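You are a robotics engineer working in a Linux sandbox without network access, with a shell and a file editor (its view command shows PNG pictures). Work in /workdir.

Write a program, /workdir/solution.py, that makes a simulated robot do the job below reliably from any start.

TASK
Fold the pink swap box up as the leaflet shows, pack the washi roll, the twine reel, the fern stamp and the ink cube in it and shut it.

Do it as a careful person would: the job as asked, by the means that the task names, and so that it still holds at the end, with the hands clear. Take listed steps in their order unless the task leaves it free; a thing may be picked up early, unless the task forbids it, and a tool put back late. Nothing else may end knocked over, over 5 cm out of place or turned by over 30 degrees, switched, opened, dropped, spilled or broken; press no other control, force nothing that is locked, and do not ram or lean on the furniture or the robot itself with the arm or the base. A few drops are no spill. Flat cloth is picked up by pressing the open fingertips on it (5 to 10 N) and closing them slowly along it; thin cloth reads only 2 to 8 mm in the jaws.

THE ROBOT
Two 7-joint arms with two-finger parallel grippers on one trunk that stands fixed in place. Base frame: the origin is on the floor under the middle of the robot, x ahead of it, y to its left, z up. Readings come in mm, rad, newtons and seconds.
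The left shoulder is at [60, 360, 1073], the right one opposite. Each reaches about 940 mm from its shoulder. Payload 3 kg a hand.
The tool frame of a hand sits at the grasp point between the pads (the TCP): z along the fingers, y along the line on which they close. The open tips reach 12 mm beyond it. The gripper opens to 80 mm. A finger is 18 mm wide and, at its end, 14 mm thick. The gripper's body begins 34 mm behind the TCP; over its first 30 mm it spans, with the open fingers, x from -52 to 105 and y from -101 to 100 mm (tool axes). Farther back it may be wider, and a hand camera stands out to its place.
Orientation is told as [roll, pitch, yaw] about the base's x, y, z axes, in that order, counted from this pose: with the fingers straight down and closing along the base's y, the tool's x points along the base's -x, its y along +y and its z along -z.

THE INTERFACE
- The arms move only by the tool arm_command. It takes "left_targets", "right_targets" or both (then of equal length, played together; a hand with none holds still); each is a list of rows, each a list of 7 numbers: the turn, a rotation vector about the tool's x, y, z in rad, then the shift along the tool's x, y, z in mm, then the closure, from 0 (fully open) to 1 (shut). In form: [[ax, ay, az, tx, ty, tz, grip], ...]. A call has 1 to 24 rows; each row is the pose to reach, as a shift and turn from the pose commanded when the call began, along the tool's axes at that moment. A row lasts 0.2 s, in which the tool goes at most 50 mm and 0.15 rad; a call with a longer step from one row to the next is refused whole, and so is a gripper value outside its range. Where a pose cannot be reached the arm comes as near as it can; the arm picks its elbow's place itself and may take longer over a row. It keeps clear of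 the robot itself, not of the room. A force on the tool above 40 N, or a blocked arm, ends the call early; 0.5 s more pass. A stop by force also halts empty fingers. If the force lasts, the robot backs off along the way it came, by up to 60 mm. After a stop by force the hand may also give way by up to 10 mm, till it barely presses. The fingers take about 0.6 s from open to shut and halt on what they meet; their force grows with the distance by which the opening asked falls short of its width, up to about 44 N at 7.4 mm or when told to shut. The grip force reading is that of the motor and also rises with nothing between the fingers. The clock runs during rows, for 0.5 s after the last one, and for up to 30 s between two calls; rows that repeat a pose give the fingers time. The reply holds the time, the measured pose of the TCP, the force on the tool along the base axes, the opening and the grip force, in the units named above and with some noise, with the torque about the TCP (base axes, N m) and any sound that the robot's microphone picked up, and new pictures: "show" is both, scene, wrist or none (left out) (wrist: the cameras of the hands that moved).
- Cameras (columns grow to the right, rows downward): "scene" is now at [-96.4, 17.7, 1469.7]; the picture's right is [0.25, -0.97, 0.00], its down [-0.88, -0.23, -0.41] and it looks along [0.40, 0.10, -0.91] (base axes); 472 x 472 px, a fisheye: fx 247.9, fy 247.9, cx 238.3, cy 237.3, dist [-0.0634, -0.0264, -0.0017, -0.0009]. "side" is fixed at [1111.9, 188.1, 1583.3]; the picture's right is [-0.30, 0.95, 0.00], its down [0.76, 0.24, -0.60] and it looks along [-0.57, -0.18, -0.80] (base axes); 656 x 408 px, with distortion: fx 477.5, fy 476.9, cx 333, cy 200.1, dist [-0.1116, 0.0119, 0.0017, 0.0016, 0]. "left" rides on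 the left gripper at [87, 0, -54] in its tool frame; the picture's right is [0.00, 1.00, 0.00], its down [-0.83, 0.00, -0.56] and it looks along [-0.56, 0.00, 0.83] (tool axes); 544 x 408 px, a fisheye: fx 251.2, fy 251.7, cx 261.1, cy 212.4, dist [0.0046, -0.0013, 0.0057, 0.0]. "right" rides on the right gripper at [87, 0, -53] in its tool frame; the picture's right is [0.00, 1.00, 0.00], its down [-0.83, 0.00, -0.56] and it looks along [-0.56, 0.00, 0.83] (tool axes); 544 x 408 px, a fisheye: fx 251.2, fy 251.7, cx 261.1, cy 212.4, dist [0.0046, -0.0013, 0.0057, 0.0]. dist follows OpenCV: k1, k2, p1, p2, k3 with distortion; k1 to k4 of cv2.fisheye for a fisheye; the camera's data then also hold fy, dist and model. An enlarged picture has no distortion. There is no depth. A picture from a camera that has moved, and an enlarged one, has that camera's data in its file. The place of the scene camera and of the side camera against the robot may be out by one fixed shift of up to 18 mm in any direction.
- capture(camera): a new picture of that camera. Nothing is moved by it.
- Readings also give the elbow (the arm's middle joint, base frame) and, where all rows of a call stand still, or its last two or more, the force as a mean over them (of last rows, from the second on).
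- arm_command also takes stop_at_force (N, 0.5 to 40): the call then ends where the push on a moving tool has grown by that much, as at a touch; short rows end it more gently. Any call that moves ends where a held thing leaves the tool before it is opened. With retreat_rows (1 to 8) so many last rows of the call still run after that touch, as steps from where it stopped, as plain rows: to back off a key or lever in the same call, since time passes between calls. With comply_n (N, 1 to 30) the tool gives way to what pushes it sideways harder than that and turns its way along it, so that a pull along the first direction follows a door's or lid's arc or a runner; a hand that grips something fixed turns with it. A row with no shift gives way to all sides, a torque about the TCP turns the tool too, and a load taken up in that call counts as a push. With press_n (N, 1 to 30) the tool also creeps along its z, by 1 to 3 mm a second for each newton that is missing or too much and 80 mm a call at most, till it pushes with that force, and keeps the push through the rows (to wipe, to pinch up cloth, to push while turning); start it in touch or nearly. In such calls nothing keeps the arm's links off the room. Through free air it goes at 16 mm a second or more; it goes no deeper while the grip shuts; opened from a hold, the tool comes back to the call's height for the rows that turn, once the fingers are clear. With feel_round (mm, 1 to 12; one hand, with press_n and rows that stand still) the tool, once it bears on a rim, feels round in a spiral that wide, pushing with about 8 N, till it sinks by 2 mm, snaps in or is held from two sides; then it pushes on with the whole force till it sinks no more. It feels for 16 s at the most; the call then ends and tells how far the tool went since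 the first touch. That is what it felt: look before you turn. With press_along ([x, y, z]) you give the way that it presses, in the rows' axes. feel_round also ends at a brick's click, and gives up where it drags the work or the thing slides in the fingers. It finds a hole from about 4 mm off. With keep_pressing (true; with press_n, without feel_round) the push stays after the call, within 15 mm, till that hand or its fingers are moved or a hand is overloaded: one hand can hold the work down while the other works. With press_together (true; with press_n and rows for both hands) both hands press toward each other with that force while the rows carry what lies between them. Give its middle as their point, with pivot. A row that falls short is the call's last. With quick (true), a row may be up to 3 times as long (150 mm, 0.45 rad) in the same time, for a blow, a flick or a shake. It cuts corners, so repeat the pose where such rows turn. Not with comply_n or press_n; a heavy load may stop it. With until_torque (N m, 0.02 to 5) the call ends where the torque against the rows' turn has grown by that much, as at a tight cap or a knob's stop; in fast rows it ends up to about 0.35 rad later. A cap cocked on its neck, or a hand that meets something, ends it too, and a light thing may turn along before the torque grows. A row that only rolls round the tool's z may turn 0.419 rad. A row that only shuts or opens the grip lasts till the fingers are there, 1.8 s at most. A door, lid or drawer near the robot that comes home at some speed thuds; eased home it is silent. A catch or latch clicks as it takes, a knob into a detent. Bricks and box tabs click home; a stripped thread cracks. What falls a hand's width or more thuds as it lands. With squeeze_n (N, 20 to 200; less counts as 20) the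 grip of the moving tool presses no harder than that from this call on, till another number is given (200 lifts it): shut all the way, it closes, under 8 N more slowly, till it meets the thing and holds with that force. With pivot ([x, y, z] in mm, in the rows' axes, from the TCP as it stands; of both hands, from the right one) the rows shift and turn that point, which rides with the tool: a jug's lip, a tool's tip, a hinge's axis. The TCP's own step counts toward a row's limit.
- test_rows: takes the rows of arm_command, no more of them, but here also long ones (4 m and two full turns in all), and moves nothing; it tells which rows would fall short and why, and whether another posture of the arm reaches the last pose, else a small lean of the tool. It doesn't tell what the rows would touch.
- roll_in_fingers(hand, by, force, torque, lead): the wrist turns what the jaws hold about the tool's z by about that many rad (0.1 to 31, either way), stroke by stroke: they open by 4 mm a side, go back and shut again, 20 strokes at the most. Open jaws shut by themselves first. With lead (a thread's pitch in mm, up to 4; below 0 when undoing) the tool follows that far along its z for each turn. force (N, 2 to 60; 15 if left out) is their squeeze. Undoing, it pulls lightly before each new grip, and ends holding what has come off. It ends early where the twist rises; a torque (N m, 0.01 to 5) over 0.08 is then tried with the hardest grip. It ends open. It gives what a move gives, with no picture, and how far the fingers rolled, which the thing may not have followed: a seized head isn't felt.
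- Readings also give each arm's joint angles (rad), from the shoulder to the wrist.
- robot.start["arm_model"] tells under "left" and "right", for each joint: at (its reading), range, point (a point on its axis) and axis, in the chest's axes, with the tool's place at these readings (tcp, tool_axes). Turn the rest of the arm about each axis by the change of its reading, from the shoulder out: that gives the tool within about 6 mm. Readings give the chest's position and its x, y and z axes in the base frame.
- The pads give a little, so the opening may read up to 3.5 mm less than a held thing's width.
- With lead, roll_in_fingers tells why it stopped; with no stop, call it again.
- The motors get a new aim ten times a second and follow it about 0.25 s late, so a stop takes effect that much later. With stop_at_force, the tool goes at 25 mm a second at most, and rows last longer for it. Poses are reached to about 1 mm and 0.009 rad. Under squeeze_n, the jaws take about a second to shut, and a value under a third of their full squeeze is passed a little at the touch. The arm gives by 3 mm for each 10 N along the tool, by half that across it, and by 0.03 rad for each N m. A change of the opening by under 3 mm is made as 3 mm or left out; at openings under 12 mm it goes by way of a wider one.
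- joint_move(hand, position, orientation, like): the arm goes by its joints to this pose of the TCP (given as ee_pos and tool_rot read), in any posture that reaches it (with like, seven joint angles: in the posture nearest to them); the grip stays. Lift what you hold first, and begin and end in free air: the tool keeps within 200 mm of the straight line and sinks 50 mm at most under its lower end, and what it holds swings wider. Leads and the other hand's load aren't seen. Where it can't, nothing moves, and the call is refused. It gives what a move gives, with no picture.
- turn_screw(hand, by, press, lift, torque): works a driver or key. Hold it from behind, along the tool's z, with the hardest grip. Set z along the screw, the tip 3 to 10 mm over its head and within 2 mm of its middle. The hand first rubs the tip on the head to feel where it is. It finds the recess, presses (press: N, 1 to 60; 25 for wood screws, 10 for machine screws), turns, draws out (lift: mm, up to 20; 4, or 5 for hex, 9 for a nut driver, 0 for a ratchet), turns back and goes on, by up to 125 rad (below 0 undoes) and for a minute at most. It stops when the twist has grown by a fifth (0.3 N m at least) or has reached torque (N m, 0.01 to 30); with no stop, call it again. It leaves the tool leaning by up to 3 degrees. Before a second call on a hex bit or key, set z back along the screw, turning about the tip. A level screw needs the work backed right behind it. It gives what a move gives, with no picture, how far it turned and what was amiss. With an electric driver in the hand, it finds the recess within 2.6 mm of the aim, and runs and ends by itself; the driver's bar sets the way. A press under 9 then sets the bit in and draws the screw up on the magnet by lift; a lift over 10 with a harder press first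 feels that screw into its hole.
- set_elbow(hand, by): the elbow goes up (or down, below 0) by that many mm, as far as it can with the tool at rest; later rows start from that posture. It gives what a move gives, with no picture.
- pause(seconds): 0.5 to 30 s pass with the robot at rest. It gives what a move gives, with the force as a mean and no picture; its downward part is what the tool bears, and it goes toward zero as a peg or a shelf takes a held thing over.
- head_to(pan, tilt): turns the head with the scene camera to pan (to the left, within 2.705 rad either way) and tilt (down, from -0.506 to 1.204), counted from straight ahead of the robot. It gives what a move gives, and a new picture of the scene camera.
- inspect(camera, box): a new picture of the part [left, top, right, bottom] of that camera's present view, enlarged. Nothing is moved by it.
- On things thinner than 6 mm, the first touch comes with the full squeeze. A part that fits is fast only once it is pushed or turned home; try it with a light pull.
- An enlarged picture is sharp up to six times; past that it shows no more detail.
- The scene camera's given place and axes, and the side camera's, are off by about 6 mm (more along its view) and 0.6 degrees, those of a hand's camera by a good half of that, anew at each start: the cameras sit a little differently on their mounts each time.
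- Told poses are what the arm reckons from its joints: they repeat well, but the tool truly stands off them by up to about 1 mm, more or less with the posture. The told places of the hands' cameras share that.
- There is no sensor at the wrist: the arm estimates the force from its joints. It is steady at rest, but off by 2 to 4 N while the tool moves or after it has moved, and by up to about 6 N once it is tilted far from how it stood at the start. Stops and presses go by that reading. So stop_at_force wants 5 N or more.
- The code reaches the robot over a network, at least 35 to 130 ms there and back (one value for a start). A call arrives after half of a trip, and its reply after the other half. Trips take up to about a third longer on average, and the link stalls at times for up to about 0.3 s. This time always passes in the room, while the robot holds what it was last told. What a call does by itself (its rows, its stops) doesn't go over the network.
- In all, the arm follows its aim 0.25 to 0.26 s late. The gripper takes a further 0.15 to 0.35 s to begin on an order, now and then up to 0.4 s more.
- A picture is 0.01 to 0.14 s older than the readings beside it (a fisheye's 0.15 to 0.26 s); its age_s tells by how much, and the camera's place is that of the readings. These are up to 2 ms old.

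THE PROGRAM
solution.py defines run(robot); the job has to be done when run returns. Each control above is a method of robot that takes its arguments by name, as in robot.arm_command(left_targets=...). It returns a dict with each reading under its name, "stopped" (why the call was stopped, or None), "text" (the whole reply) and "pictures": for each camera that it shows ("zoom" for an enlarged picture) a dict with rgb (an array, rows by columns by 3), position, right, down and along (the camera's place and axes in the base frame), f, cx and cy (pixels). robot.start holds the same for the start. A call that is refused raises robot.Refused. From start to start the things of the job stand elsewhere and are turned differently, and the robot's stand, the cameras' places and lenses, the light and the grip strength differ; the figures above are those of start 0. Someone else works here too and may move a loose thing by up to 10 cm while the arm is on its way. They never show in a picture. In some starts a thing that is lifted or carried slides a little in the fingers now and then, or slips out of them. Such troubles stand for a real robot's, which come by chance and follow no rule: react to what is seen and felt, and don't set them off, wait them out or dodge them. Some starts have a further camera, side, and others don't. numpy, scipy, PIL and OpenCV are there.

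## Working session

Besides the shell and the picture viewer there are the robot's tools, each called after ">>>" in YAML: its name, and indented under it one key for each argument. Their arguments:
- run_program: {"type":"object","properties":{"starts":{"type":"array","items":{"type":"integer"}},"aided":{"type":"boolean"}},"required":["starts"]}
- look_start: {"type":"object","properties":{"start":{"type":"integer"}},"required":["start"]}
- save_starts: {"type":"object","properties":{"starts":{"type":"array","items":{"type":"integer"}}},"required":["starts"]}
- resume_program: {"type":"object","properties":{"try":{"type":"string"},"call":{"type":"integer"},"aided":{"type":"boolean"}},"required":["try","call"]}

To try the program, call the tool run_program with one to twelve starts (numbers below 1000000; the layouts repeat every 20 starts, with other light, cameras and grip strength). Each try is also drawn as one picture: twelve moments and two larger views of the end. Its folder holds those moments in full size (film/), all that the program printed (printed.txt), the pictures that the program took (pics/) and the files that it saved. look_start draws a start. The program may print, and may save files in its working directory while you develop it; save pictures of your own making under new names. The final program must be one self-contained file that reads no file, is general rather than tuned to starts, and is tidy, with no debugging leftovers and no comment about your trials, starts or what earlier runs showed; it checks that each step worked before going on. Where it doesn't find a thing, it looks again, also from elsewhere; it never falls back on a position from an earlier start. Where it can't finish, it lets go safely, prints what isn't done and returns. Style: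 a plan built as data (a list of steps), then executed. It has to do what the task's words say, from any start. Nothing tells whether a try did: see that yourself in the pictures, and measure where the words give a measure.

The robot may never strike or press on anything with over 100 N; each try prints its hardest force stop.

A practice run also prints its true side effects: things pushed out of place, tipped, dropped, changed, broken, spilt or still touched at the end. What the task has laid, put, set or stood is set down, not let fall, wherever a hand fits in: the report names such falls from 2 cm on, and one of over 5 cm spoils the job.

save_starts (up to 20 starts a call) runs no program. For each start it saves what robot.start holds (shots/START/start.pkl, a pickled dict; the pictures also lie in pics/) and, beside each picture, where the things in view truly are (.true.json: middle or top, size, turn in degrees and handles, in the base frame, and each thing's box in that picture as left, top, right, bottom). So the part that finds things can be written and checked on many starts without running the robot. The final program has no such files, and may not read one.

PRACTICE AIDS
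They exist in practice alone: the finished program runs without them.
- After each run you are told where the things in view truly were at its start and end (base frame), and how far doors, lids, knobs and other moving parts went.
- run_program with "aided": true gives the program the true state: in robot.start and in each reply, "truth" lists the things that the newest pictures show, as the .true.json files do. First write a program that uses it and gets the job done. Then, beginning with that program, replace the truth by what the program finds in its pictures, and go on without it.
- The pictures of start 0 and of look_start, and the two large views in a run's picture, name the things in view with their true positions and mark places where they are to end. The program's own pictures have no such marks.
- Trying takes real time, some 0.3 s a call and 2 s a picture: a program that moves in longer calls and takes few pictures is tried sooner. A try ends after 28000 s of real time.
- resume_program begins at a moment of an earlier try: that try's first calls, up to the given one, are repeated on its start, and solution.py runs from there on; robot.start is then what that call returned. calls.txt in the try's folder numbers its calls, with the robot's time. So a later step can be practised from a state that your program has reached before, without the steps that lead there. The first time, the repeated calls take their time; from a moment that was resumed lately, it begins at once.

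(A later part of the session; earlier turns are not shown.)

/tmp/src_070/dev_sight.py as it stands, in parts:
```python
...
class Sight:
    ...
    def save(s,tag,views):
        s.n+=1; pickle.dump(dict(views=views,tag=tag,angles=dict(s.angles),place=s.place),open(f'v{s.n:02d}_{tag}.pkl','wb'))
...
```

```bash
cd /workdir; cat src/1_head.py src/2_arms.py src/3_model.py
```

```text
"""Folds the pink swap box as its leaflet shows, packs the four goods in it and shuts it.

Lengths are in mm and angles in degrees. Most places are given in the box frame: its origin lies on
the table under the middle of the box's floor, x points to the far side, y to the lid and z up.
"""
import re
from dataclasses import dataclass, field
from functools import partial
from itertools import product
from typing import Callable, NamedTuple, Optional

import cv2
import numpy as np
from scipy.ndimage import maximum_filter1d
from scipy.optimize import least_squares
from scipy.spatial.transform import Rotation

HANDS = ('left', 'right')
OTHER = {'left': 'right', 'right': 'left'}
UP = np.array([0.0, 0.0, 1.0])


class Trouble(Exception):
    """Something did not go as planned; the step may be tried again."""


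def vec(*values):
    return np.array(values, float)


def sin(degrees):
    return np.sin(np.radians(degrees))


def cos(degrees):
    return np.cos(np.radians(degrees))


def turn(x=0.0, y=0.0, z=0.0):
    """The matrix of a rotation vector in degrees."""
    return cv2.Rodrigues(np.radians(vec(x, y, z)))[0]


def wrap(angle, middle=0.0, period=360.0):
    """The like of the angle that lies nearest to the middle."""
    return (angle - middle + period / 2) % period + middle - period / 2


def span(first, last, step):
    """Evenly spaced values from first to last, no further apart than step."""
    return np.linspace(first, last, int(np.ceil(abs(last - first) / step - 1e-9)) + 1)


# ---------------------------------------------------------------------------------------------- arms

FINGERS_DOWN = np.diag([-1.0, 1.0, -1.0])
TIP = (0, 0, 12)                            # the end of the fingers, in tool axes
WRIST = 207.0                               # from the grasp point back to the wrist's joint
FINGER_WIDTH, FINGER_THICKNESS, FULL_OPENING = 18.0, 13.3, 80.0
SHOULDER = {'left': vec(60, 360), 'right': vec(60, -360)}
SHOULDER_HEIGHT, ARM_LENGTH, WRIST_OFFSET = 1073.0, 695.0, 88.0
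MIDDLE_YAW = {'left': -45.0, 'right': 45.0}     # of the wrist's range, seen from the shoulder


def attitude(yaw, to_x=0.0, to_y=0.0):
    """Fingers down and turned by yaw, with the wrist leaning toward x and y by so many degrees."""
    return turn(-to_y, to_x, 0) @ turn(z=yaw) @ FINGERS_DOWN


class Pose(NamedTuple):
    """A place of the tool in the base frame, and the jaws' opening (None keeps it)."""
    position: np.ndarray
    axes: np.ndarray
    width: Optional[float] = None

    def raised(self, by):
        return self._replace(position=self.position + by * UP)

    def shifted(self, x, y):
        return self._replace(position=self.position + (x, y, 0))

    def turned(self, rotation, about):
        return Pose(about + rotation @ (self.position - about), rotation @ self.axes, self.width)

    @property
    def tip(self):
        return self.position + self.axes @ TIP

    @property
    def yaw(self):
        return wrap(np.degrees(np.arctan2(-self.axes[1, 0], -self.axes[0, 0])), 90)


def reaches(hand, pose):
    """Whether the wrist of a hand that points down stays well within the arm's length."""
    wrist = pose.position - WRIST * pose.axes[:, 2]
    return np.hypot(np.linalg.norm(wrist[:2] - SHOULDER[hand]) - WRIST_OFFSET, wrist[2] - SHOULDER_HEIGHT) < ARM_LENGTH


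class Arms:
    """Plays paths of base-frame poses on the robot and keeps its latest readings."""

    def __init__(self, robot):
        self.robot = robot
        self.reply = robot.start
        self.aim = {hand: self.measured(hand)._replace(width=self.opening(hand)) for hand in HANDS}
        self.carrying = False
        self.clicks = 0

    def measured(self, hand):
        axes = Rotation.from_euler('xyz', self.reply[f'{hand}_tool_rot']).as_matrix() @ FINGERS_DOWN
        return Pose(vec(*self.reply[f'{hand}_ee_pos']), axes)

    def opening(self, hand):
        return min(max(self.reply[f'{hand}_width'], 0.0), FULL_OPENING)

    def force(self, hand):
        return vec(*self.reply[f'{hand}_contact_force'])

    def settle(self, hand):
        """Counts the next rows from where the hand really is."""
        self.aim[hand] = self.measured(hand)._replace(width=self.aim[hand].width)

    def elbow(self, hand):
        return vec(*self.reply[f'{hand}_elbow'])

    def pause(self, seconds):
        self.reply = self.robot.pause(seconds=seconds)

    @staticmethod
    def _numbers(hand, pose):
        """A pose as position, yaw, leans and opening, with the yaw inside the wrist's range."""
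        back = -pose.axes[:, 2]
        lean = back[:2] * np.degrees(np.arccos(min(back[2], 1.0))) / max(np.hypot(*back[:2]), 1e-9)
        level = turn(lean[1], -lean[0], 0) @ pose.axes @ FINGERS_DOWN
        reach = pose.position[:2] - SHOULDER[hand]
        middle = MIDDLE_YAW[hand] + np.degrees(np.arctan2(reach[1], reach[0]))
        yaw = wrap(np.degrees(np.arctan2(level[1, 0], level[0, 0])), middle)
        return vec(*pose.position, yaw, *lean, pose.width)

    def _rows(self, paths, step, swing):
        """Cuts the paths into rows of equal count, none longer than step and swing."""
        rows = {hand: [] for hand in paths}
        start = dict(self.aim)
        for poses in zip(*paths.values()):
            legs = {}
            for hand, pose in zip(paths, poses):
                pose = pose if pose.width is not None else pose._replace(width=start[hand].width)
                legs[hand] = self._numbers(hand, start[hand]), self._numbers(hand, pose)
                start[hand] = pose
            count = max(max(np.linalg.norm((b - a)[:3]) / step, np.linalg.norm((b - a)[3:6]) / swing)
                        for a, b in legs.values())
            for hand, (a, b) in legs.items():
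                for n in np.linspace(a, b, max(1, int(np.ceil(count - 1e-6))) + 1)[1:]:
                    rows[hand].append(Pose(n[:3], attitude(*n[3:6]), n[6]))
        return rows

    def _target(self, hand, pose):
        now = self.aim[hand]
        rotation = Rotation.from_matrix(now.axes.T @ pose.axes).as_rotvec()
        closure = np.clip(1 - pose.width / FULL_OPENING, 0, 1)
        return [float(v) for v in (*rotation, *now.axes.T @ (pose.position - now.position), closure)]

    def move(self, paths, step=45.0, swing=6.8, dwell=0, **options):
        """Plays a list of poses for each hand. Returns False where the touch asked for ended it."""
        rows = self._rows(paths, step, swing)
        rows = {hand: poses + poses[-1:] * dwell for hand, poses in rows.items()}
        while any(rows.values()):
            batch = {hand: poses[:24] for hand, poses in rows.items()}
            targets = {f'{hand}_targets': [self._target(hand, p) for p in batch[hand]] for hand in batch}
            try:
                self.reply = self.robot.arm_command(**targets, **options)
            except self.robot.Refused as refusal:
                raise Trouble(f'a move was refused: {refusal}') from refusal
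            text, stopped = self.reply['text'], self.reply['stopped'] or ''
            self.clicks += sum(sounds.count('click') for sounds in re.findall(r'heard:.*', text))
            row = re.search(r'row (\d+)', stopped)
            played = int(row.group(1)) if row else 24
            short = 'out of reach' in text
            for hand, poses in batch.items():
                self.aim[hand] = goal = poses[:played][-1]
                if stopped or short or 'press_n' in options:
                    self.settle(hand)
                if short and np.linalg.norm(self.aim[hand].position - goal.position) > 6:
                    raise Trouble('a pose is out of reach')
            if 'as much as' in stopped:
                return False
            if stopped and (self.carrying or 'left the tool' not in stopped):
                raise Trouble(stopped)
            rows = {hand: poses[played:] for hand, poses in rows.items()}
            if stopped:
                rows = self._rows(rows, step, swing)
        return True

    def go(self, hand, *poses, **options):
        return self.move({hand: poses}, **options)

    def jaws(self, hand, width, **options):
        self.go(hand, self.aim[hand]._replace(width=width), dwell=3, **options)

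    def bear(self, hand, newtons, keep=True):
        """Pushes straight down with a force; with keep the push stays while the other hand works."""
        way = [float(v) for v in -UP @ self.aim[hand].axes]
        self.go(hand, self.aim[hand], dwell=6, press_n=newtons, press_along=way, keep_pressing=keep)

    def rise(self, hand, height):
        """Goes straight up until the fingertips are at that height, if they are lower."""
        if height > self.aim[hand].tip[2] + 1:
            self.go(hand, self.aim[hand].raised(height - self.aim[hand].tip[2]), step=30, dwell=1)
            self.settle(hand)

    def swing_elbow(self, hand, to=0.0, slack=0.12):
        """Turns the upper arm to an angle in rad, outward from over the arm, and rights a wrist that has flipped."""
        heading, lift, swing, elbow, roll, bend, spin = self.reply[f'{hand}_joint angles']
        flipped = abs(roll) > 2.0
        if abs(swing - to) < slack and not flipped:
            return
        wrist = (0, 0.7, spin + roll) if flipped else (roll, bend, spin)
        like = [float(v) for v in (heading + swing - to, lift * np.cos(swing), to, elbow, *wrist)]
        position = self.measured(hand).position + 60 * UP * flipped
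        try:
            self.reply = self.robot.joint_move(hand=hand, position=position.tolist(), like=like,
                                               orientation=list(self.reply[f'{hand}_tool_rot']))
        except self.robot.Refused:
            return
        self.settle(hand)

    def fly(self, hand, pose, height, **options):
        """Goes to a pose by way of free air: up to the height, across, and straight down."""
        self.rise(hand, height)
        above = pose.raised(max(0.0, height - pose.tip[2]))
        self.go(hand, above, dwell=1)
        self.swing_elbow(hand, slack=1.1)
        if above.position[2] > pose.position[2] + 1:
            self.go(hand, pose, dwell=1, **options)
        self.settle(hand)


# ---------------------------------------------------------------------------------------------- the box

CARD = 2.8
FLOOR_X, FLOOR_Y = 74.0, 79.0               # from the middle to the creases round the floor
WALL, WALL_TOP = 43.5, 6.0
LID_X, LID_LENGTH = 70.0, 145.5
SIDE_WIDTH, WING_WIDTH, TUCK_WIDTH = 42.0, 33.5, 35.0
EAR_Y = 75.5
RIM = WALL + CARD                           # height of the standing walls
FRONT_MIDDLE = -FLOOR_Y + WALL_TOP / 2      # y of the middle of the double front wall


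class Panel(NamedTuple):
    """A part of the flat blank; it folds up about the line from hinge along axis."""
    parent: Optional[str]
    hinge: tuple
    axis: tuple
    outline: tuple


def both_halves(*points):
    return points + tuple((-x, y) for x, y in reversed(points))


def build_panels():
    panels = {
        'floor': Panel(None, (0, 0), (1, 0), both_halves((74, -79), (74, 79))),
        'front wall': Panel('floor', (0, -79), (-1, 0), both_halves((75, -122), (75, -79))),
        'wall top': Panel('front wall', (0, -122), (-1, 0), both_halves((71, -128), (71, -122))),
        'inner wall': Panel('wall top', (0, -128), (-1, 0), both_halves(
            (22, -167.7), (24, -170.5), (57, -170.5), (59, -167.7), (68, -167.7), (70.7, -128))),
        'back wall': Panel('floor', (0, 79), (1, 0), both_halves((73, 79), (73, 122.5))),
        'lid': Panel('back wall', (0, 122.5), (1, 0), both_halves((70, 122.5), (70, 269.5))),
        'tuck': Panel('lid', (0, 269.5), (1, 0), both_halves((65, 269.5), (52.5, 304))),
    }
    far = {
        'side': Panel('floor', (74, 0), (0, -1), ((74, -75), (116, -75), (116, 76), (74, 76))),
        'front ear': Panel('{} side', (0, -75), (-1, 0),
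                           ((77, -75), (77, -129.3), (104.3, -129.3), (114, -110.5), (114, -75))),
        'back ear': Panel('{} side', (0, 76), (1, 0),
                          ((77, 76), (114, 76), (114, 107), (104, 126.3), (77, 126.3))),
        'wing': Panel('lid', (70, 0), (0, -1), ((70, 130), (76, 131.5), (82, 135.5), (89, 143), (96, 153.5),
                                                (103.5, 167), (103.5, 249.5), (70, 262.5))),
    }
    for name, p in far.items():
        for side, s in (('far', 1), ('near', -1)):
            panels[f'{side} {name}'] = Panel(p.parent.format(side), (s * p.hinge[0], p.hinge[1]),
                                             (p.axis[0], s * p.axis[1]),
                                             tuple((s * x, y) for x, y in p.outline[::s]))
    return panels


PANELS = build_panels()


class Looks(NamedTuple):
    """Colours as the logarithms of red, green and blue, counted from those of the tray."""
    side: tuple
    top: tuple
    marks: tuple = ()                       # ellipses on the top: half axes, turn and colour
    underside: Optional[tuple] = None       # where it is unlike the top


class Item(NamedTuple):
    """One of the goods: its size and looks, and where and with which yaw of the hand it is set in the box."""
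    name: str
    length: float
    width: float                            # the size that the jaws close on
    height: float
    period: float                           # the least turn that leaves it as it was; 0 for a round thing
    looks: Looks
    slot: tuple
    slot_yaw: float

    def ways_to_lie(self):
        """The item as it may lie after a fall, each with the height of its foot: upright, perched or tipped over."""
        side, underside = self.looks.side, self.looks.underside
        ways = [(self, FOOT), (self, RIM / 2), (self, RIM)]
        ways.append((self._replace(width=self.height, height=self.width, period=180, looks=Looks(side, side)), FOOT))
        if underside:
            ways.append((self._replace(looks=Looks(side, underside)), FOOT))
        return ways


WHITE, GREY = (0.05, 0.08, 0.05), (-0.8, -0.8, -0.8)
BOX_PINK, RUBBER_RED = (-0.15, -0.6, -0.45), (-0.55, -1.4, -1.45)
ITEMS = (
    Item('washi roll', 45, 45, 20, 0,
         Looks((-1.4, -0.8, -0.8), (-0.7, -0.2, -0.15), ((16, 16, 0, WHITE), (14, 14, 0, GREY))), (-28, 37), 155),
    Item('twine reel', 36, 36, 30, 0,
         Looks((-0.7, -1.4, -1.35), (0.0, -0.2, -0.48)), (29, 38), 25),
    Item('fern stamp', 47.5, 33.5, 22, 180,
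         Looks((-0.55, -0.8, -1.1), (0.16, 0.05, -0.18), ((22, 6.5, 31, (-0.4, -0.5, -0.7)),), RUBBER_RED),
         (29, -23), 180),
    Item('ink cube', 33, 33, 21, 90,
         Looks((-0.9, -1.2, -1.4), (-0.58, -0.9, -1.15), ((13.5, 13.5, 0, WHITE),), (-0.9, -1.2, -1.4)),
         (-30, -23), 180),
)
FOOT = 3.5                                  # the goods stand about this high: on the tray or on the card
TRAY_RIM = 12.0
TRAY_HALF, GOODS_HALF = 85.0, 40.0          # from the tray's middle to its rim and to the rows of goods


class Spot(NamedTuple):
    """Where and how an item stands: the middle of its foot in the base frame, its turn, and its shape as it lies."""
    foot: np.ndarray
    yaw: float
    shape: Item
```

```bash
cd /workdir; cat src/4c_goods.py src/4b_sight.py
```

```text
# ---------------------------------------------------------------------------------------------- the goods in pictures

TINTS = np.array([[2.5, -2.5, 0], [0, -2.5, 2.5], [1 / 3, 1 / 3, 1 / 3]], np.float32).T
TEMPLATE_HALF = 54


def distance_to(item, yaw, points):
    """How far points that are counted from an item's middle lie outside its outline."""
    if not item.period:
        return np.linalg.norm(points, axis=-1) - item.width / 2
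    return (abs(points @ turn(z=yaw)[:2, :2]) - (item.length / 2, item.width / 2)).max(axis=-1)


def paint_item(item, yaw, step, ground, eye):
    """An item and a margin of ground as seen from eye, drawn on the plane of its top, and their mask."""
    points = np.dstack(np.meshgrid(*[np.arange(-TEMPLATE_HALF, TEMPLATE_HALF + step / 2, step)] * 2))
    body = np.min([distance_to(item, yaw, points + (points - eye[:2]) * depth / eye[2])
                   for depth in span(0, item.height, 4)], axis=0)
    layers = [(body + 1, item.looks.side), (distance_to(item, yaw, points), item.looks.top)]
    for a, b, angle, colour in item.looks.marks:
        layers.append((b * (np.linalg.norm(points @ turn(z=yaw + angle)[:2, :2] / (a, b), axis=2) - 1), colour))
    picture = np.zeros(3) + ground
    for distance, colour in layers:
        picture = picture + np.clip(0.5 - distance / 2, 0, 1)[..., None] * (colour - picture)
    return (picture @ TINTS).astype(np.float32), (body < 5).astype(np.float32)


def match_item(view, item, top, half, step, yaws, ground):
    """The best fit of an item round a point at the height of its top: its score up to 1, place and yaw."""
    image = np.log(view.from_above(view.rgb, top, half + TEMPLATE_HALF, step) + 20) @ TINTS
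    unseen = np.isnan(image[..., 0])
    image[unseen] = 0
    best = -1.0, top, 0.0

    def sums(values, weights):
        return cv2.matchTemplate(values.astype(np.float32), weights, cv2.TM_CCORR)

    for yaw in yaws:
        template, mask = paint_item(item, yaw, step, ground, view.position - top)
        mask /= mask.sum()
        template -= np.tensordot(mask, template)
        variance = sums((image ** 2).sum(axis=2), mask) - sum(sums(image[..., k], mask) ** 2 for k in range(3))
        score = 2 * sums(image, template * mask[..., None]) / (variance + np.tensordot(mask, template ** 2).sum())
        score[sums(unseen, mask) > 0.08] = -1
        _, value, _, spot = cv2.minMaxLoc(score)
        if value > best[0]:
            best = value, top + vec(*vec(*spot) * step - half, 0), yaw
    return best


def find_item(view, item, level, middle, half, ground_at):
    """Where an item stands on a level, within about half of a point, and the score of that fit."""
    tiles = np.arange(-(half // 64), half // 64 + 1) * 64
    tops = [vec(middle[0] + x, middle[1] + y, level + item.height) for x in tiles for y in tiles]
    yaws = np.arange(0, item.period or 1, 15)
    _, top, yaw = max((match_item(view, item, top, 36, 2, yaws, ground_at(top)) for top in tops),
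                      key=lambda fit: fit[0])
    yaws = yaw + span(-12, 12, 1.5) if item.period else yaws
    score, top, yaw = match_item(view, item, top, 5, 0.5, yaws, ground_at(top))
    return score, Spot(top - item.height * UP, yaw, item)


def search_blank(views, table, middle, half, step):
    """The x, y and yaw at which the flat blank covers most pink, and the share of it that is pink."""
    middle = vec(*middle[:2], table + CARD)
    tops = np.array([view.from_above(np.where(view.hidden, np.nan, view.pink), middle, half, step) for view in views])
    pink = (np.nansum(tops, axis=0) / np.maximum(np.isfinite(tops).sum(axis=0), 1)).astype(np.float32)
    grid = np.arange(-round(312 / step), round(312 / step) + 1) * step
    best = (-1.0, None)
    for yaw in span(-60, 60, step / 2):
        flat = np.dstack(np.meshgrid(grid, grid)) @ turn(z=yaw)[:2, :2] + FLAT_ORIGIN
        mask = np.minimum(cv2.remap(FLAT_BLANK, flat.astype(np.float32), None, cv2.INTER_NEAREST), 1)
        _, share, _, spot = cv2.minMaxLoc(cv2.filter2D(pink, -1, mask / mask.sum(), borderType=cv2.BORDER_CONSTANT))
        if share > best[0]:
            best = share, vec(*middle[:2] + vec(*spot) * step - half, yaw)
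    return best[::-1]


def track_box(views, table, guesses, loose):
    """The state of the box that explains the pictures best, and the share of its edges that fit."""
    unit = np.eye(len(guesses[0]))
    creases = [3 + CREASES.index(name) for name in loose]

    def moves(mm, degrees=0):
        shifts = [unit[0] * mm, unit[1] * mm, unit[2] * mm / 3, (unit[2] + unit[0]) * mm / 3]
        bends = [unit[k] for k in creases] + [unit[k] - unit[k + 1] for k in creases if k + 1 in creases]
        return shifts + [bend * degrees for bend in bends if degrees]

    def rough(state):
        return overlap(views, Shape(state, table))

    def fine(state):
        doubt = min(np.minimum(abs(state - guess)[creases], 30).sum() for guess in guesses)
        return likeness(views, Shape(state, table)) - 3 * doubt

    def scan(score, state, step):
        for k in creases:
            trials = [state + unit[k] * (angle - state[k]) for angle in span(-36, 135, step)]
            state = max([state] + trials, key=score)
        return state

    def approach(guess):
        state = climb(rough, guess, moves(18) + moves(6) + moves(2))
        return climb(fine, scan(fine, state, 9), moves(2, 5))

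    state = max(map(approach, guesses), key=fine)
    state = climb(fine, scan(fine, state, 4.5), moves(1, 2))
    spread = np.r_[3, 3, 1, np.full(len(CREASES), 1.0)]
    spread[creases] = 3
    state, shares = fit_edges(views, state, spread, lambda numbers: Shape(numbers, table), (3, 2))
    return state, np.median(shares)


def find_edge(views, table, place):
    """A point and the yaw of the table's near edge: the line of strongest colour step before the blank."""
    half = 330
    middle, offsets = vec(place[0] - 250, place[1] - 40, table), np.arange(-half, half + 1)
    total, count = np.zeros((2, len(offsets), len(offsets)), np.float32)
    for view in views:
        top = np.log(view.from_above(view.rgb, middle, half) + 20)
        step = np.tanh(2 * np.linalg.norm(np.roll(top, -2, axis=1) - np.roll(top, 2, axis=1), axis=2))
        card = cv2.dilate((view.from_above(view.pink, middle, half) > 0).astype(np.uint8), np.ones((11, 11)))
        usable = np.isfinite(step) & (card == 0) & (middle[0] + offsets < view.position[0] - 10)
        total += np.where(usable, step, 0)
        count += usable
    best = 0.0, None, None
    for yaw in span(-12, 12, 0.25):
        shear = np.array([[1, np.tan(np.radians(yaw)), -half * np.tan(np.radians(yaw))], [0, 1, 0]])
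        sums, counts = (cv2.warpAffine(image, shear, image.shape).sum(axis=0) for image in (total, count))
        line = np.convolve(sums / (counts + 150), (1, 2, 3, 2, 1), 'same') / 9 * (abs(offsets) < 160)
        if line.max() > best[0]:
            best = line.max(), middle[:2] + (offsets[line.argmax()], 0), yaw
    if best[0] < 0.25:
        raise Trouble("the table's edge is not to be seen")
    return best[1:]


# ---------------------------------------------------------------------------------------------- what is known

CAMERAS = HANDS + ('scene',)
USUAL_TABLE_HEIGHT = 750.0                  # only where the search begins
GOOD_MATCH = 0.62                           # of an item with its looks
FAIR_MATCH = 0.42                           # enough where the item is known to be; it may lean or stand in shade
GOOD_SHARE = 0.4                            # of the box's edges found in a picture


class Sight:
    """What the cameras have told of the table, the box and the goods."""

    def __init__(self, robot, arms):
        self.robot, self.arms = robot, arms
        self.mounts = dict.fromkeys(CAMERAS, np.zeros(6))
        self.window = None                  # the part of the scene camera's picture that is enlarged
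        self.last_scene = None
        self.table = USUAL_TABLE_HEIGHT
        self.edge_point = self.edge_yaw = self.tray_end = None
        self.place = None                   # x, y and yaw of the box's floor
        self.doubted_place = np.full(3, np.nan)
        self.angles = dict.fromkeys(CREASES, 0.0)
        self.spots = {}
        self.fallen = set()                 # the goods that may no longer stand upright

    def edge_at(self, y):
        return self.edge_point[0] - (y - self.edge_point[1]) * np.tan(np.radians(self.edge_yaw))

    def in_box_frame(self, points):
        return (points[..., :2] - self.place[:2]) @ turn(z=self.place[2])[:2, :2]

    def ground_at(self, point):
        return BOX_PINK if np.all(abs(self.in_box_frame(point)) < (FLOOR_X, FLOOR_Y)) else (0, 0, 0)

    def shift_box(self, place):
        """Takes the box to be at a new place, and with it what stands in it."""
        for name, spot in self.spots.items():
            local = self.in_box_frame(spot.foot)
            if np.all(abs(local) < (FLOOR_X, FLOOR_Y)):
                foot = vec(*place[:2] + turn(z=place[2])[:2, :2] @ local, spot.foot[2])
                self.spots[name] = Spot(foot, spot.yaw + place[2] - self.place[2], spot.shape)
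        self.place = place

    def view(self, camera):
        if camera in HANDS:
            picture = self.robot.capture(camera=camera)['pictures'][camera]
            blinds = gripper_blinds(self.arms.measured(camera))
        else:
            picture = self.robot.inspect(camera=camera, box=self.window)['pictures']['zoom']
            blinds = [disc for hand in HANDS
                      for disc in arm_blinds(self.arms.measured(hand), self.arms.elbow(hand), picture)]
        return View(picture, camera, self.mounts[camera], blinds)

    def spot_blank(self):
        """Finds the blank roughly, turning the head as needed, and picks the window round the work."""
        for pan, tilt in ((0.2, 0.95), (0.7, 0.95), (-0.4, 0.95), (0.2, 0.6)):
            view = View(self.robot.head_to(pan=pan, tilt=tilt)['pictures']['scene'], 'scene', np.zeros(6))
            place, share = search_blank([view], self.table, (650, 0), 700, 5)
            if share > 0.2:
                break
        else:
            raise Trouble('the pink blank is not to be seen')
        self.place = place
        corners = view.project(np.array([(place[0] + x, y, self.table) for x in (-290, 170)
                                         for y in (min(place[1], 60) - 200, max(place[1], 200) + 340)]))
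        self.window = [int(v) for corner in (corners.min(axis=0), corners.max(axis=0))
                       for v in np.clip(corner, 0, view.rgb.shape[1::-1])]

    def calibrate(self, views, table_is_felt=False):
        """Fits the blank's place, the table's height and the cameras' mounts to views of the flat blank."""
        def build(numbers):
            self.mounts = dict(zip(CAMERAS, numbers[4:].reshape(-1, 6)))
            for view in views:
                view.remount(self.mounts[view.camera])
            return Shape(np.r_[numbers[:3], np.zeros(len(CREASES))], numbers[3])

        numbers = np.r_[self.place, self.table, np.zeros(6 * len(CAMERAS))]
        spread = np.r_[20, 20, 10, 0.01 if table_is_felt else 20, [3, 3, 3, 0.4, 0.4, 0.4] * 2, 12, 12, 12, 1, 1, 1]
        close = [view for view in views if view.camera in HANDS]
        if not table_is_felt:
            numbers[:3], _ = search_blank(close, self.table, self.place, 450, 3)
        unit = np.eye(len(numbers))
        moves = [unit[k] * size for size in (6, 2) for k in range(3 if table_is_felt else 4)]
        numbers = climb(lambda trial: overlap(close, build(trial)), numbers, moves)
        moves = [unit[k] * size for size in (6, 2) for k in (-6, -5, -4)]
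        numbers = climb(lambda trial: overlap([v for v in views if v not in close], build(trial)), numbers, moves)
        numbers, shares = fit_edges(views, numbers, spread, build)
        if min(shares) < GOOD_SHARE:
            raise Trouble('the pictures do not agree on where the blank lies')
        self.place, self.table = numbers[:3], numbers[3]
        self.last_scene = views[-1]

    def find_box(self, loose, expected):
        """Updates the box's place and the loose creases, given the angles aimed at. Returns whether it is seen."""
        views = [self.view(camera) for camera in CAMERAS]
        guesses = [np.r_[self.place, list(angles.values())] for angles in (self.angles, self.angles | expected)]
        state, share = track_box(views, self.table, guesses, loose)
        if share < GOOD_SHARE:
            return False
        self.shift_box(state[:3])
        self.angles = dict(zip(CREASES, state[3:]))
        self.last_scene = views[-1]
        return True

    def check_box_stayed(self):
        """Makes sure that no pink has turned up beside the box, unless a full look has answered that doubt."""
        if np.allclose(self.place, self.doubted_place, atol=4):
            return
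        before, now = self.last_scene, self.view('scene')
        box = Shape(np.r_[self.place, list(self.angles.values())], self.table).cover(now)
        known = cv2.dilate(box | (before.pink > -0.3) | before.hidden, np.ones((9, 9)))
        beside = cv2.dilate(box, np.ones((81, 81))) > known
        if cv2.erode((beside & (now.pink > 0.6)).astype(np.uint8), np.ones((2, 2))).sum() > 200:
            self.doubted_place = self.place.copy()
            raise Trouble('the box seems to have been moved')

    def find_goods(self, view, items, middle, half, least=GOOD_MATCH):
        """Notes where these items stand, as far as the view shows them. Returns the names of those found."""
        found = set()
        for item in items:
            ways = item.ways_to_lie() if item.name in self.fallen else [(item, FOOT)]
            score, spot = max((find_item(view, shape, self.table + foot, middle, half, self.ground_at)
                               for shape, foot in ways), key=lambda fit: fit[0])
            known = {name for name, there in self.spots.items() if np.linalg.norm(there.foot - spot.foot) < 12}
            if score > GOOD_MATCH or score > (FAIR_MATCH if item.name in known else least) and known <= {item.name}:
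                self.spots[item.name] = spot
                found.add(item.name)
        return found
```

```bash
cd /workdir/runs/073_start75905; ls; cat printed.txt | head -40; wc -l calls.txt; ls pics | wc -l; ls film; cat ../../mkr.py; cat ../../mkd.sh ../../mkf.sh
```

```text
calls.txt
film
film.png
pics
printed.txt
solution.py
Not done: press its tabs home; raise the back wall; fold the far wing in; fold the tuck in; fold the near wing in; pack the washi roll; pack the twine reel; pack the fern stamp; pack the ink cube; slide the box into place; press the front wall level again; bring the lid over, wings inside; shut the lid, tuck inside
457 calls.txt
176
00_0s.png
01_36s.png
02_63s.png
03_103s.png
04_131s.png
05_184s.png
06_237s.png
07_328s.png
08_406s.png
09_561s.png
10_660s.png
11_749s.png
#!/usr/bin/env python3
"""mkr.py RUN vNN 'step words' [watch function names] -> dev build that resumes at a step with the state of that look"""
import sys,glob,pickle,subprocess,re,numpy as np
run,v,step=sys.argv[1:4]; watch=sys.argv[4:]
d=pickle.load(open(glob.glob(f'runs/{run}/{v}_*.pkl')[0],'rb'))
log=open(f'runs/{run}/log.txt').read()
e=re.search(r'edge (\S+) (\S+)',log); t=re.search(r'tray_end (\S+)',log)
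spots={}
for f in sorted(glob.glob(f'runs/{run}/v*.pkl')):
    if f.split('/')[-1][:3]>v: break
    for k,x in pickle.load(open(f,'rb'))['truth'].items():
        if k in('washi roll','twine reel','fern stamp','ink cube'): spots[k]=([*x['centre'][:2],763.5],x['yaw'])
open('/tmp/dev_resume.py','w').write(f'''
WATCH={watch!r}
_m2=Arms.move
def m2(self,paths,*a,**k):
    import traceback
    fr=[f for f in traceback.extract_stack()[:-1] if f.name not in('go','move','fly','jaws','bear','rise','press')][-1]
    try: return _m2(self,paths,*a,**k)
    finally:
        if fr.name in WATCH:
            cam=CAM[0]
            F=things(self.robot.capture(camera=cam)); 
            T={{TN[k]:v['now'] for k,v in F.items() if k in TN}}; tp=true_place(F) if 'pink swap box' in F else None
            TRACE[-1]=TRACE[-1].replace(' m2:',' '+fr.name+':')+'\\n        '+str(None if tp is None else tp-CUR[0].sight.place)+' '+' '.join(f'{{k.replace(" ","_")}}={{v:.0f}}' for k,v in T.items() if k in SHOW)
            open('trace.txt','w').write('\\n'.join(TRACE))
Arms.move=m2
CAM=['scene']; SHOW=('back wall','lid','tuck','far wing','near wing','far side','near side','front wall')
def run(robot):
    job=Job(robot); s=job.sight
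    s.table={float(d['table'])}; s.place=vec(*{[float(x) for x in d['place']]}); s.angles={ {k:float(x) for k,x in d['angles'].items()} }
    s.mounts={{k:vec(*v) for k,v in { {k:[float(y) for y in x] for k,x in d['mounts'].items()} }.items()}}
    s.edge_point=vec({e.group(1)},150); s.edge_yaw={e.group(2)}; s.tray_end={t.group(1)}
    s.spots={{k:Spot(vec(*p),y,[i for i in ITEMS if i.name==k][0]) for k,(p,y) in {spots!r}.items()}}
    s.window=[0,0,400,400]
    view=View(robot.capture(camera='scene')['pictures']['scene'],'scene',np.zeros(6))
    place=vec(*{[float(x) for x in pickle.load(open(glob.glob(f'runs/{run}/v01_*.pkl')[0],'rb'))['p0']]})
    corners = view.project(np.array([(place[0] + x, y, 750) for x in (-290, 170) for y in (min(place[1], 60) - 200, max(place[1], 200) + 340)]))
    s.window = [int(v) for corner in (corners.min(axis=0), corners.max(axis=0)) for v in np.clip(corner, 0, view.rgb.shape[1::-1])]
    job.arms.clicks=2; job.seated=True
    k=[i for i,st in enumerate(PLAN) if {step!r} in st.name][0]
    for st in PLAN[k:k+STEPS]:
        if not carry_out(job,st): print('Not done',st.name); return
    print('The box part is done')
STEPS=30
''')
subprocess.run(['./mkd.sh','/tmp/dev_resume.py'],check=True)
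#!/bin/bash
# development build
cat src/1_head.py src/2_arms.py src/3_model.py src/4a_view.py src/4c_goods.py src/4b_sight.py src/5_job.py src/6_plan.py src/dev_tail.py src/dev_log.py src/dev_quiet.py "$@" > solution.py && python3 -m py_compile solution.py
#!/bin/bash
# final build
cat src/1_head.py src/2_arms.py src/3_model.py src/4a_view.py src/4c_goods.py src/4b_sight.py src/5_job.py src/6_plan.py > solution.py && python3 -m py_compile solution.py
```

```bash
cd /workdir/runs/073_start75905; sed -n 290,457p calls.txt | cut -c1-200; ls pics | tail -45 | tr '\n' ' '
```

```text
290 506.6 s arm_command
291 508.3 s arm_command
292 511.9 s arm_command
293 512.9 s arm_command
294 514.0 s arm_command
295 515.1 s joint_move
296 515.1 s capture
297 515.2 s capture
298 515.3 s inspect
299 519.4 s arm_command
300 520.8 s arm_command
301 520.8 s inspect
302 522.2 s arm_command
303 523.8 s arm_command
304 525.8 s arm_command
305 526.9 s arm_command
306 528.3 s arm_command
307 529.7 s arm_command
308 531.4 s arm_command
309 533.3 s arm_command
310 535.5 s arm_command
311 537.3 s arm_command
312 539.1 s arm_command
313 542.6 s arm_command
314 543.6 s arm_command
315 544.8 s arm_command
316 545.7 s joint_move
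317 546.9 s joint_move
318 546.9 s capture
319 547.0 s capture
320 547.1 s inspect
321 549.8 s joint_move
322 551.4 s arm_command
323 552.8 s arm_command
324 554.5 s arm_command
325 555.7 s arm_command
326 555.8 s inspect
327 557.2 s arm_command
328 558.7 s arm_command
329 560.6 s arm_command
330 561.8 s arm_command
331 562.8 s arm_command
332 567.8 s arm_command
333 570.8 s arm_command
334 576.3 s pause
335 579.3 s arm_command
336 581.1 s arm_command
337 582.2 s arm_command
338 583.2 s arm_command
339 585.0 s arm_command
340 586.5 s arm_command
341 586.6 s capture
342 586.7 s capture
343 586.8 s inspect
344 594.2 s arm_command
345 595.4 s arm_command
346 597.0 s arm_command
347 598.1 s arm_command
348 598.2 s inspect
349 599.6 s arm_command
350 601.0 s arm_command
351 603.0 s arm_command
352 604.6 s arm_command
353 607.3 s arm_command
354 611.0 s arm_command
355 612.8 s arm_command
356 614.6 s arm_command
357 616.4 s arm_command
358 618.2 s arm_command
359 619.5 s arm_command
360 620.9 s arm_command
361 622.3 s arm_command
362 623.7 s arm_command
363 625.2 s arm_command
364 626.6 s arm_command
365 628.0 s arm_command
366 629.9 s arm_command
367 631.0 s arm_command
368 632.2 s arm_command
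369 633.4 s arm_command
370 634.5 s arm_command
371 635.7 s arm_command
372 636.9 s arm_command
373 638.0 s arm_command
374 640.8 s arm_command
375 642.0 s arm_command
376 643.1 s arm_command
377 644.3 s arm_command
378 645.5 s arm_command
379 646.7 s arm_command
380 647.8 s arm_command
381 649.0 s arm_command
382 650.2 s arm_command
383 651.3 s arm_command
384 652.5 s arm_command
385 653.5 s arm_command
386 655.2 s arm_command
387 656.6 s arm_command
388 658.5 s arm_command
389 660.3 s arm_command
390 661.4 s arm_command
391 662.4 s arm_command
392 664.0 s arm_command
393 666.5 s arm_command
394 668.4 s joint_move
395 668.4 s capture
396 668.5 s capture
397 668.6 s inspect
398 675.2 s arm_command
399 676.4 s arm_command
400 676.5 s inspect
401 677.7 s arm_command
402 679.5 s arm_command
403 680.6 s arm_command
404 681.8 s arm_command
405 683.0 s arm_command
406 684.1 s arm_command
407 685.3 s arm_command
408 686.5 s arm_command
409 687.7 s arm_command
410 689.2 s arm_command
411 690.6 s arm_command
412 694.2 s arm_command
413 695.1 s arm_command
414 696.8 s joint_move
415 696.8 s capture
416 696.9 s capture
417 697.0 s inspect
418 701.2 s arm_command
419 702.3 s arm_command
420 702.4 s inspect
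421 703.6 s arm_command
422 705.4 s arm_command
423 706.5 s arm_command
424 707.7 s arm_command
425 708.9 s arm_command
426 710.1 s arm_command
427 711.2 s arm_command
428 712.4 s arm_command
429 713.6 s arm_command
430 715.1 s arm_command
431 716.5 s arm_command
432 720.1 s arm_command
433 721.0 s arm_command
434 722.6 s joint_move
435 722.7 s capture
436 722.8 s capture
437 722.9 s inspect
438 727.0 s arm_command
439 728.1 s arm_command
440 728.2 s inspect
441 729.4 s arm_command
442 731.2 s arm_command
443 732.4 s arm_command
444 733.5 s arm_command
445 734.7 s arm_command
446 735.9 s arm_command
447 737.0 s arm_command
448 738.2 s arm_command
449 739.4 s arm_command
450 741.0 s arm_command
451 742.3 s arm_command
452 745.9 s arm_command
453 746.9 s arm_command
454 748.3 s joint_move
455 748.4 s capture
456 748.5 s capture
457 748.6 s inspect
362_left.png 363_right.json 363_right.png 364_zoom.json 364_zoom.png 370_zoom.json 370_zoom.png 386_left.json 386_left.png 387_right.json 387_right.png 388_zoom.json 388_zoom.png 394_zoom.json 394_zoom.png 443_left.json 443_left.png 444_right.json 444_right.png 445_zoom.json 445_zoom.png 448_zoom.json 448_zoom.png 464_left.json 464_left.png 465_right.json 465_right.png 466_zoom.json 466_zoom.png 469_zoom.json 469_zoom.png 484_left.json 484_left.png 485_right.json 485_right.png 486_zoom.json 486_zoom.png 489_zoom.json 489_zoom.png 505_left.json 505_left.png 506_right.json 506_right.png 507_zoom.json 507_zoom.png 
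```

View /workdir/runs/073_start75905/film.png

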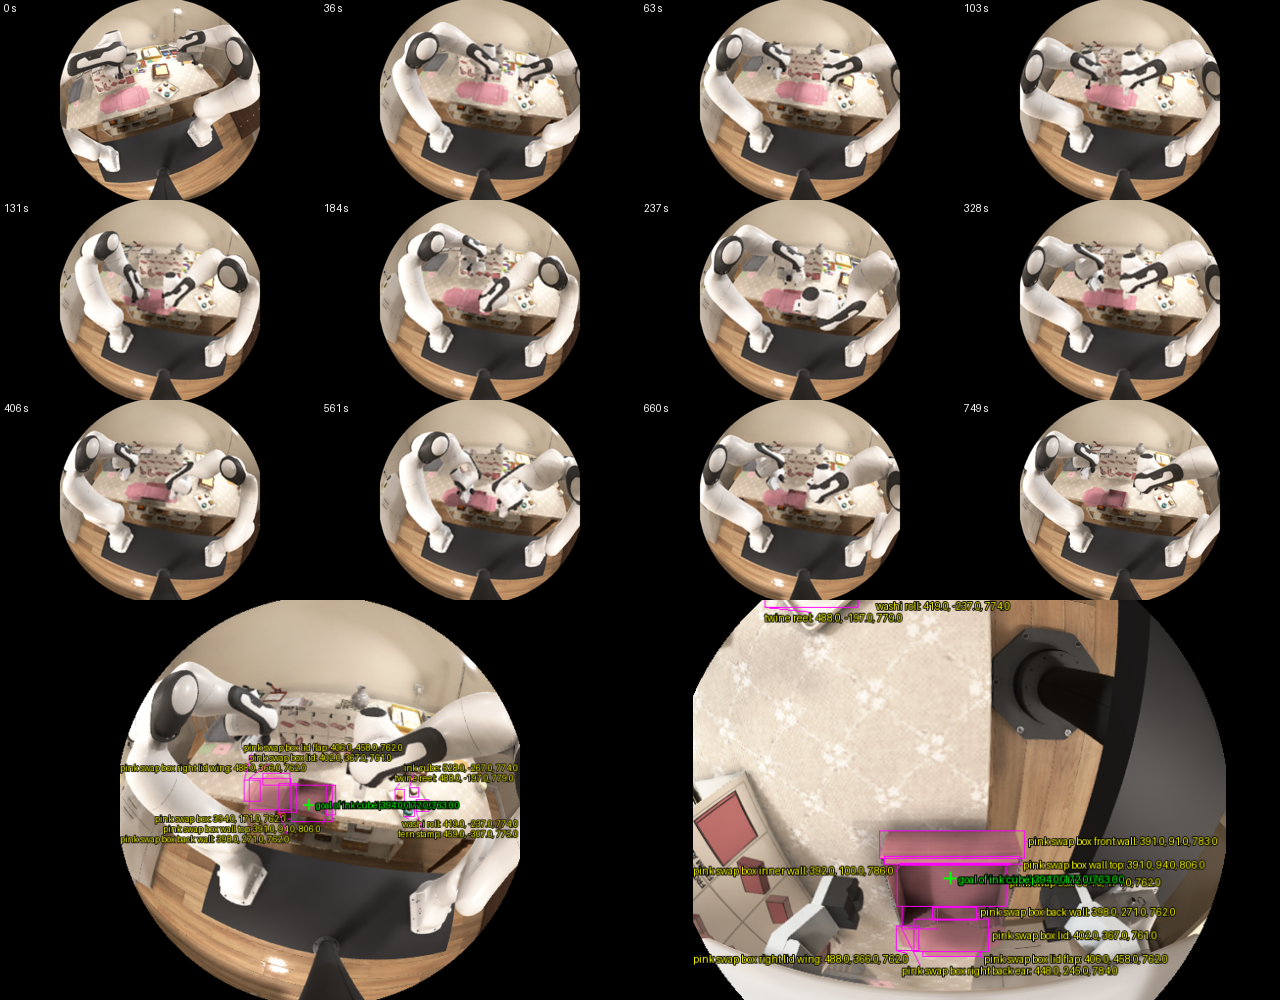

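```bash
cd /workdir/runs/073_start75905/pics; python3 -c "
from PIL import Image
ims=[Image.open(f).convert('RGB') for f in ('443_left.png','444_right.png','505_left.png','506_right.png')]
W=Image.new('RGB',(1400,1000))
for i,im in enumerate(ims):
    c=im.crop((130,60,400,253)).resize((700,500),Image.LANCZOS)
    W.paste(c,(i%2*700,i//2*500))
W.save('/workdir/my/a.png')
"; cat /workdir/src/dev_log.py /workdir/src/dev_tail.py /workdir/src/dev_quiet.py
```

```text
# ---- development: compare sight with the truth
import pickle,time as _time
TN={'pink swap box '+k:v for k,v in {'right side':'far side','left side':'near side','right back ear':'far back ear','left back ear':'near back ear','right front ear':'far front ear','left front ear':'near front ear','front wall':'front wall','wall top':'wall top','inner wall':'inner wall','back wall':'back wall','lid':'lid','lid flap':'tuck','right lid wing':'far wing','left lid wing':'near wing'}.items()}
def things(r):
    t=r.get('truth') or []
    return {x['name']:x for x in (t['things'] if isinstance(t,dict) else t)}
def true_place(F):
    M={'back wall':(0,79),'front wall':(0,-79),'left side':(-74,0.5),'right side':(74,0.5)}
    b=F['pink swap box']; A=[(0,0)];B=[b['centre'][:2]]
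    for k,v in M.items():
        if 'pink swap box '+k in F: A.append(v);B.append(F['pink swap box '+k]['pivot'][:2])
    A=np.array(A,float);B=np.array(B,float); a=A-A.mean(0); c=B-B.mean(0)
    yaw=np.degrees(np.arctan2((a[:,0]*c[:,1]-a[:,1]*c[:,0]).sum(),(a*c).sum())) if len(A)>1 else b['yaw']
    yaw=np.clip(yaw,b['yaw']-.5,b['yaw']+.5)
    return vec(*(B.mean(0)-turn(z=yaw)[:2,:2]@A.mean(0)),yaw)
class Spy:
    def __init__(s,r): s.r=r; s.F={}
    def __getattr__(s,k):
        f=getattr(s.r,k)
        if k not in('capture','inspect'): return f
        def g(**a):
            x=f(**a); s.F.update(things(x)); return x
        return g
OVERRIDE=False; LOG=dict(n=0,views=[])
_vinit=View.__init__
def vinit(self,picture,camera,mount,blinds=()):
    _vinit(self,picture,camera,mount,blinds); self.args=(dict(picture),camera,np.array(mount),[np.array(b) for b in blinds]); LOG['views'].append(self.args)
View.__init__=vinit
def dump(s,tag,**k):
    LOG['n']+=1; pickle.dump(dict(views=LOG['views'],truth=s.robot.F,table=s.table,place=s.place,angles=s.angles,mounts=s.mounts,**k),open(f"v{LOG['n']:02d}_{tag}.pkl",'wb')); LOG['views']=[]; s.robot.F={}
_sinit=Sight.__init__
def sinit(self,robot,arms): _sinit(self,Spy(robot),arms)
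Sight.__init__=sinit
_cal=Sight.calibrate
def cal(s,views,table_is_felt=False):
    F=s.robot.F; p0=s.place.copy()
    try: _cal(s,views,table_is_felt)
    finally:
        if 'pink swap box' in F: print('   calib from',p0-true_place(F),'err',s.place-true_place(F),'z %.1f'%s.table,*s.mounts.values())
        if not table_is_felt: dump(s,'calib',p0=p0); s.robot.F=F
Sight.calibrate=cal
_fb=Sight.find_box; FIT=[0]; _tb=track_box
def track_box(*a):
    r=_tb(*a); FIT[0]=r[1]; return r
def fb(s,loose,expected):
    s.robot.F={}; LOG['views']=[]; before=np.r_[s.place,list(s.angles.values())]; t=_time.process_time(); ok=_fb(s,loose,expected); s.fit=FIT[0]; F=s.robot.F; t=_time.process_time()-t
    T={TN[k]:v['now'] for k,v in F.items() if k in TN}; tp=true_place(F) if 'pink swap box' in F else None
    print(f'   v{LOG["n"]+1}',s.place,'' if tp is None else s.place-tp,f'fit {s.fit:.2f} {t:.0f}s',' '.join(f'{k.replace(" ","_")}={v:.0f}'+(f'({T[k]:.0f})' if k in T else '') for k,v in s.angles.items() if k in loose or abs(v-T.get(k,v))>8))
    dump(s,'box',before=before,loose=loose,expected=expected,tp=tp,T=T)
    if OVERRIDE:
        bad=[k for k in T if abs(T[k]-s.angles[k])>9 and k not in('wall top','inner wall')]
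        if tp is not None and np.any(abs(tp-s.place)>(5,5,2.5)): bad.append('place')
        if bad:
            print('   OVERRIDE',bad); s.angles.update(T)
            if tp is not None: s.shift_box(tp)
    return ok
Sight.find_box=fb
_fi=find_item
def find_item(view,item,*a):
    sc,sp=_fi(view,item,*a); t=CUR[0].sight.robot.F.get(item.name)
    LOG.setdefault('line',[]).append(f'{item.name[0]}{item.width:.0f}/{sp.foot[2]-760:.0f}{"u"*(not item.looks.marks)} {sc:.2f}'+(f' {sp.foot[:2]-t["centre"][:2]}'+(f' {wrap(sp.yaw-t["yaw"],0,item.period):.0f}' if item.period else '')+(f' tilt {t["tilt"]}' if t.get('tilt') else '') if t else ' -'))
    return sc,sp
_fg=Sight.find_goods
def fg(s,view,items,middle,half,*a,**k):
    r=_fg(s,view,items,middle,half,*a,**k); print(f'   v{LOG["n"]+1} goods',half,*LOG.pop('line',[])); dump(s,'goods',middle=middle,half=half); return r
Sight.find_goods=fg
_ft=PLAN[1].act
def ft(job):
    s=job.sight; print('   edge',s.edge_at(150).round(1),s.edge_yaw); _ft(job); print('   tray_end %.0f'%s.tray_end)
object.__setattr__(PLAN[1],'act',ft)

# ---- development logging
np.set_printoptions(precision=1,suppress=True,linewidth=200)
_move=Arms.move; _carry=carry_out; CUR=[None]; TRACE=[]
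def move(self,paths,*a,**k):
    import traceback
    fr=[f for f in traceback.extract_stack()[:-1] if f.name not in('go','move','fly','jaws','bear','rise','press')][-1]
    try: return _move(self,paths,*a,**k)
    finally:
        r=self.reply; J=CUR[0]; line=f"{r['t']:.1f} {fr.name}:{fr.lineno}"
        for h in paths:
            m=self.measured(h); pl=J.sight.place if J.sight.place is not None else np.zeros(3); Q=turn(z=pl[2]).T
            line+=f" {h[0]} {Q@(m.tip-vec(pl[0],pl[1],J.sight.table))} F{Q@self.force(h)} w{r[h+'_width']} q{','.join('%.2f'%v for v in r[h+'_joint angles'])}"
        ex=[l for l in r['text'].split('\n') if 'out of reach' in l or l.startswith('heard')]
        if r['stopped']: ex.append(r['stopped'][:70])
        if any('out of reach' in l or 'its limit' in l for l in ex): print('   !!',fr.name,fr.lineno,ex,np.round(r['left_joint angles'],2).tolist(),np.round(r['right_joint angles'],2).tolist())
        TRACE.append(line+' '+' '.join(ex)); open('trace.txt','w').write('\n'.join(TRACE))
Arms.move=move
_init=Job.__init__
def init(self,robot): _init(self,robot); CUR[0]=self
Job.__init__=init
def carry_out(job,step):
    if not step.is_done(job): print(f"{job.arms.reply['t']:.0f} {step.name}"); TRACE.append('== '+step.name)
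    return _carry(job,step)
import builtins as _b
def print(*a,**k):
    with open('log.txt','a') as f: _b.print(*a,file=f)
    if str(a[0]).startswith(('Trouble','Not done','The box','Cannot')): _b.print(*a)
```

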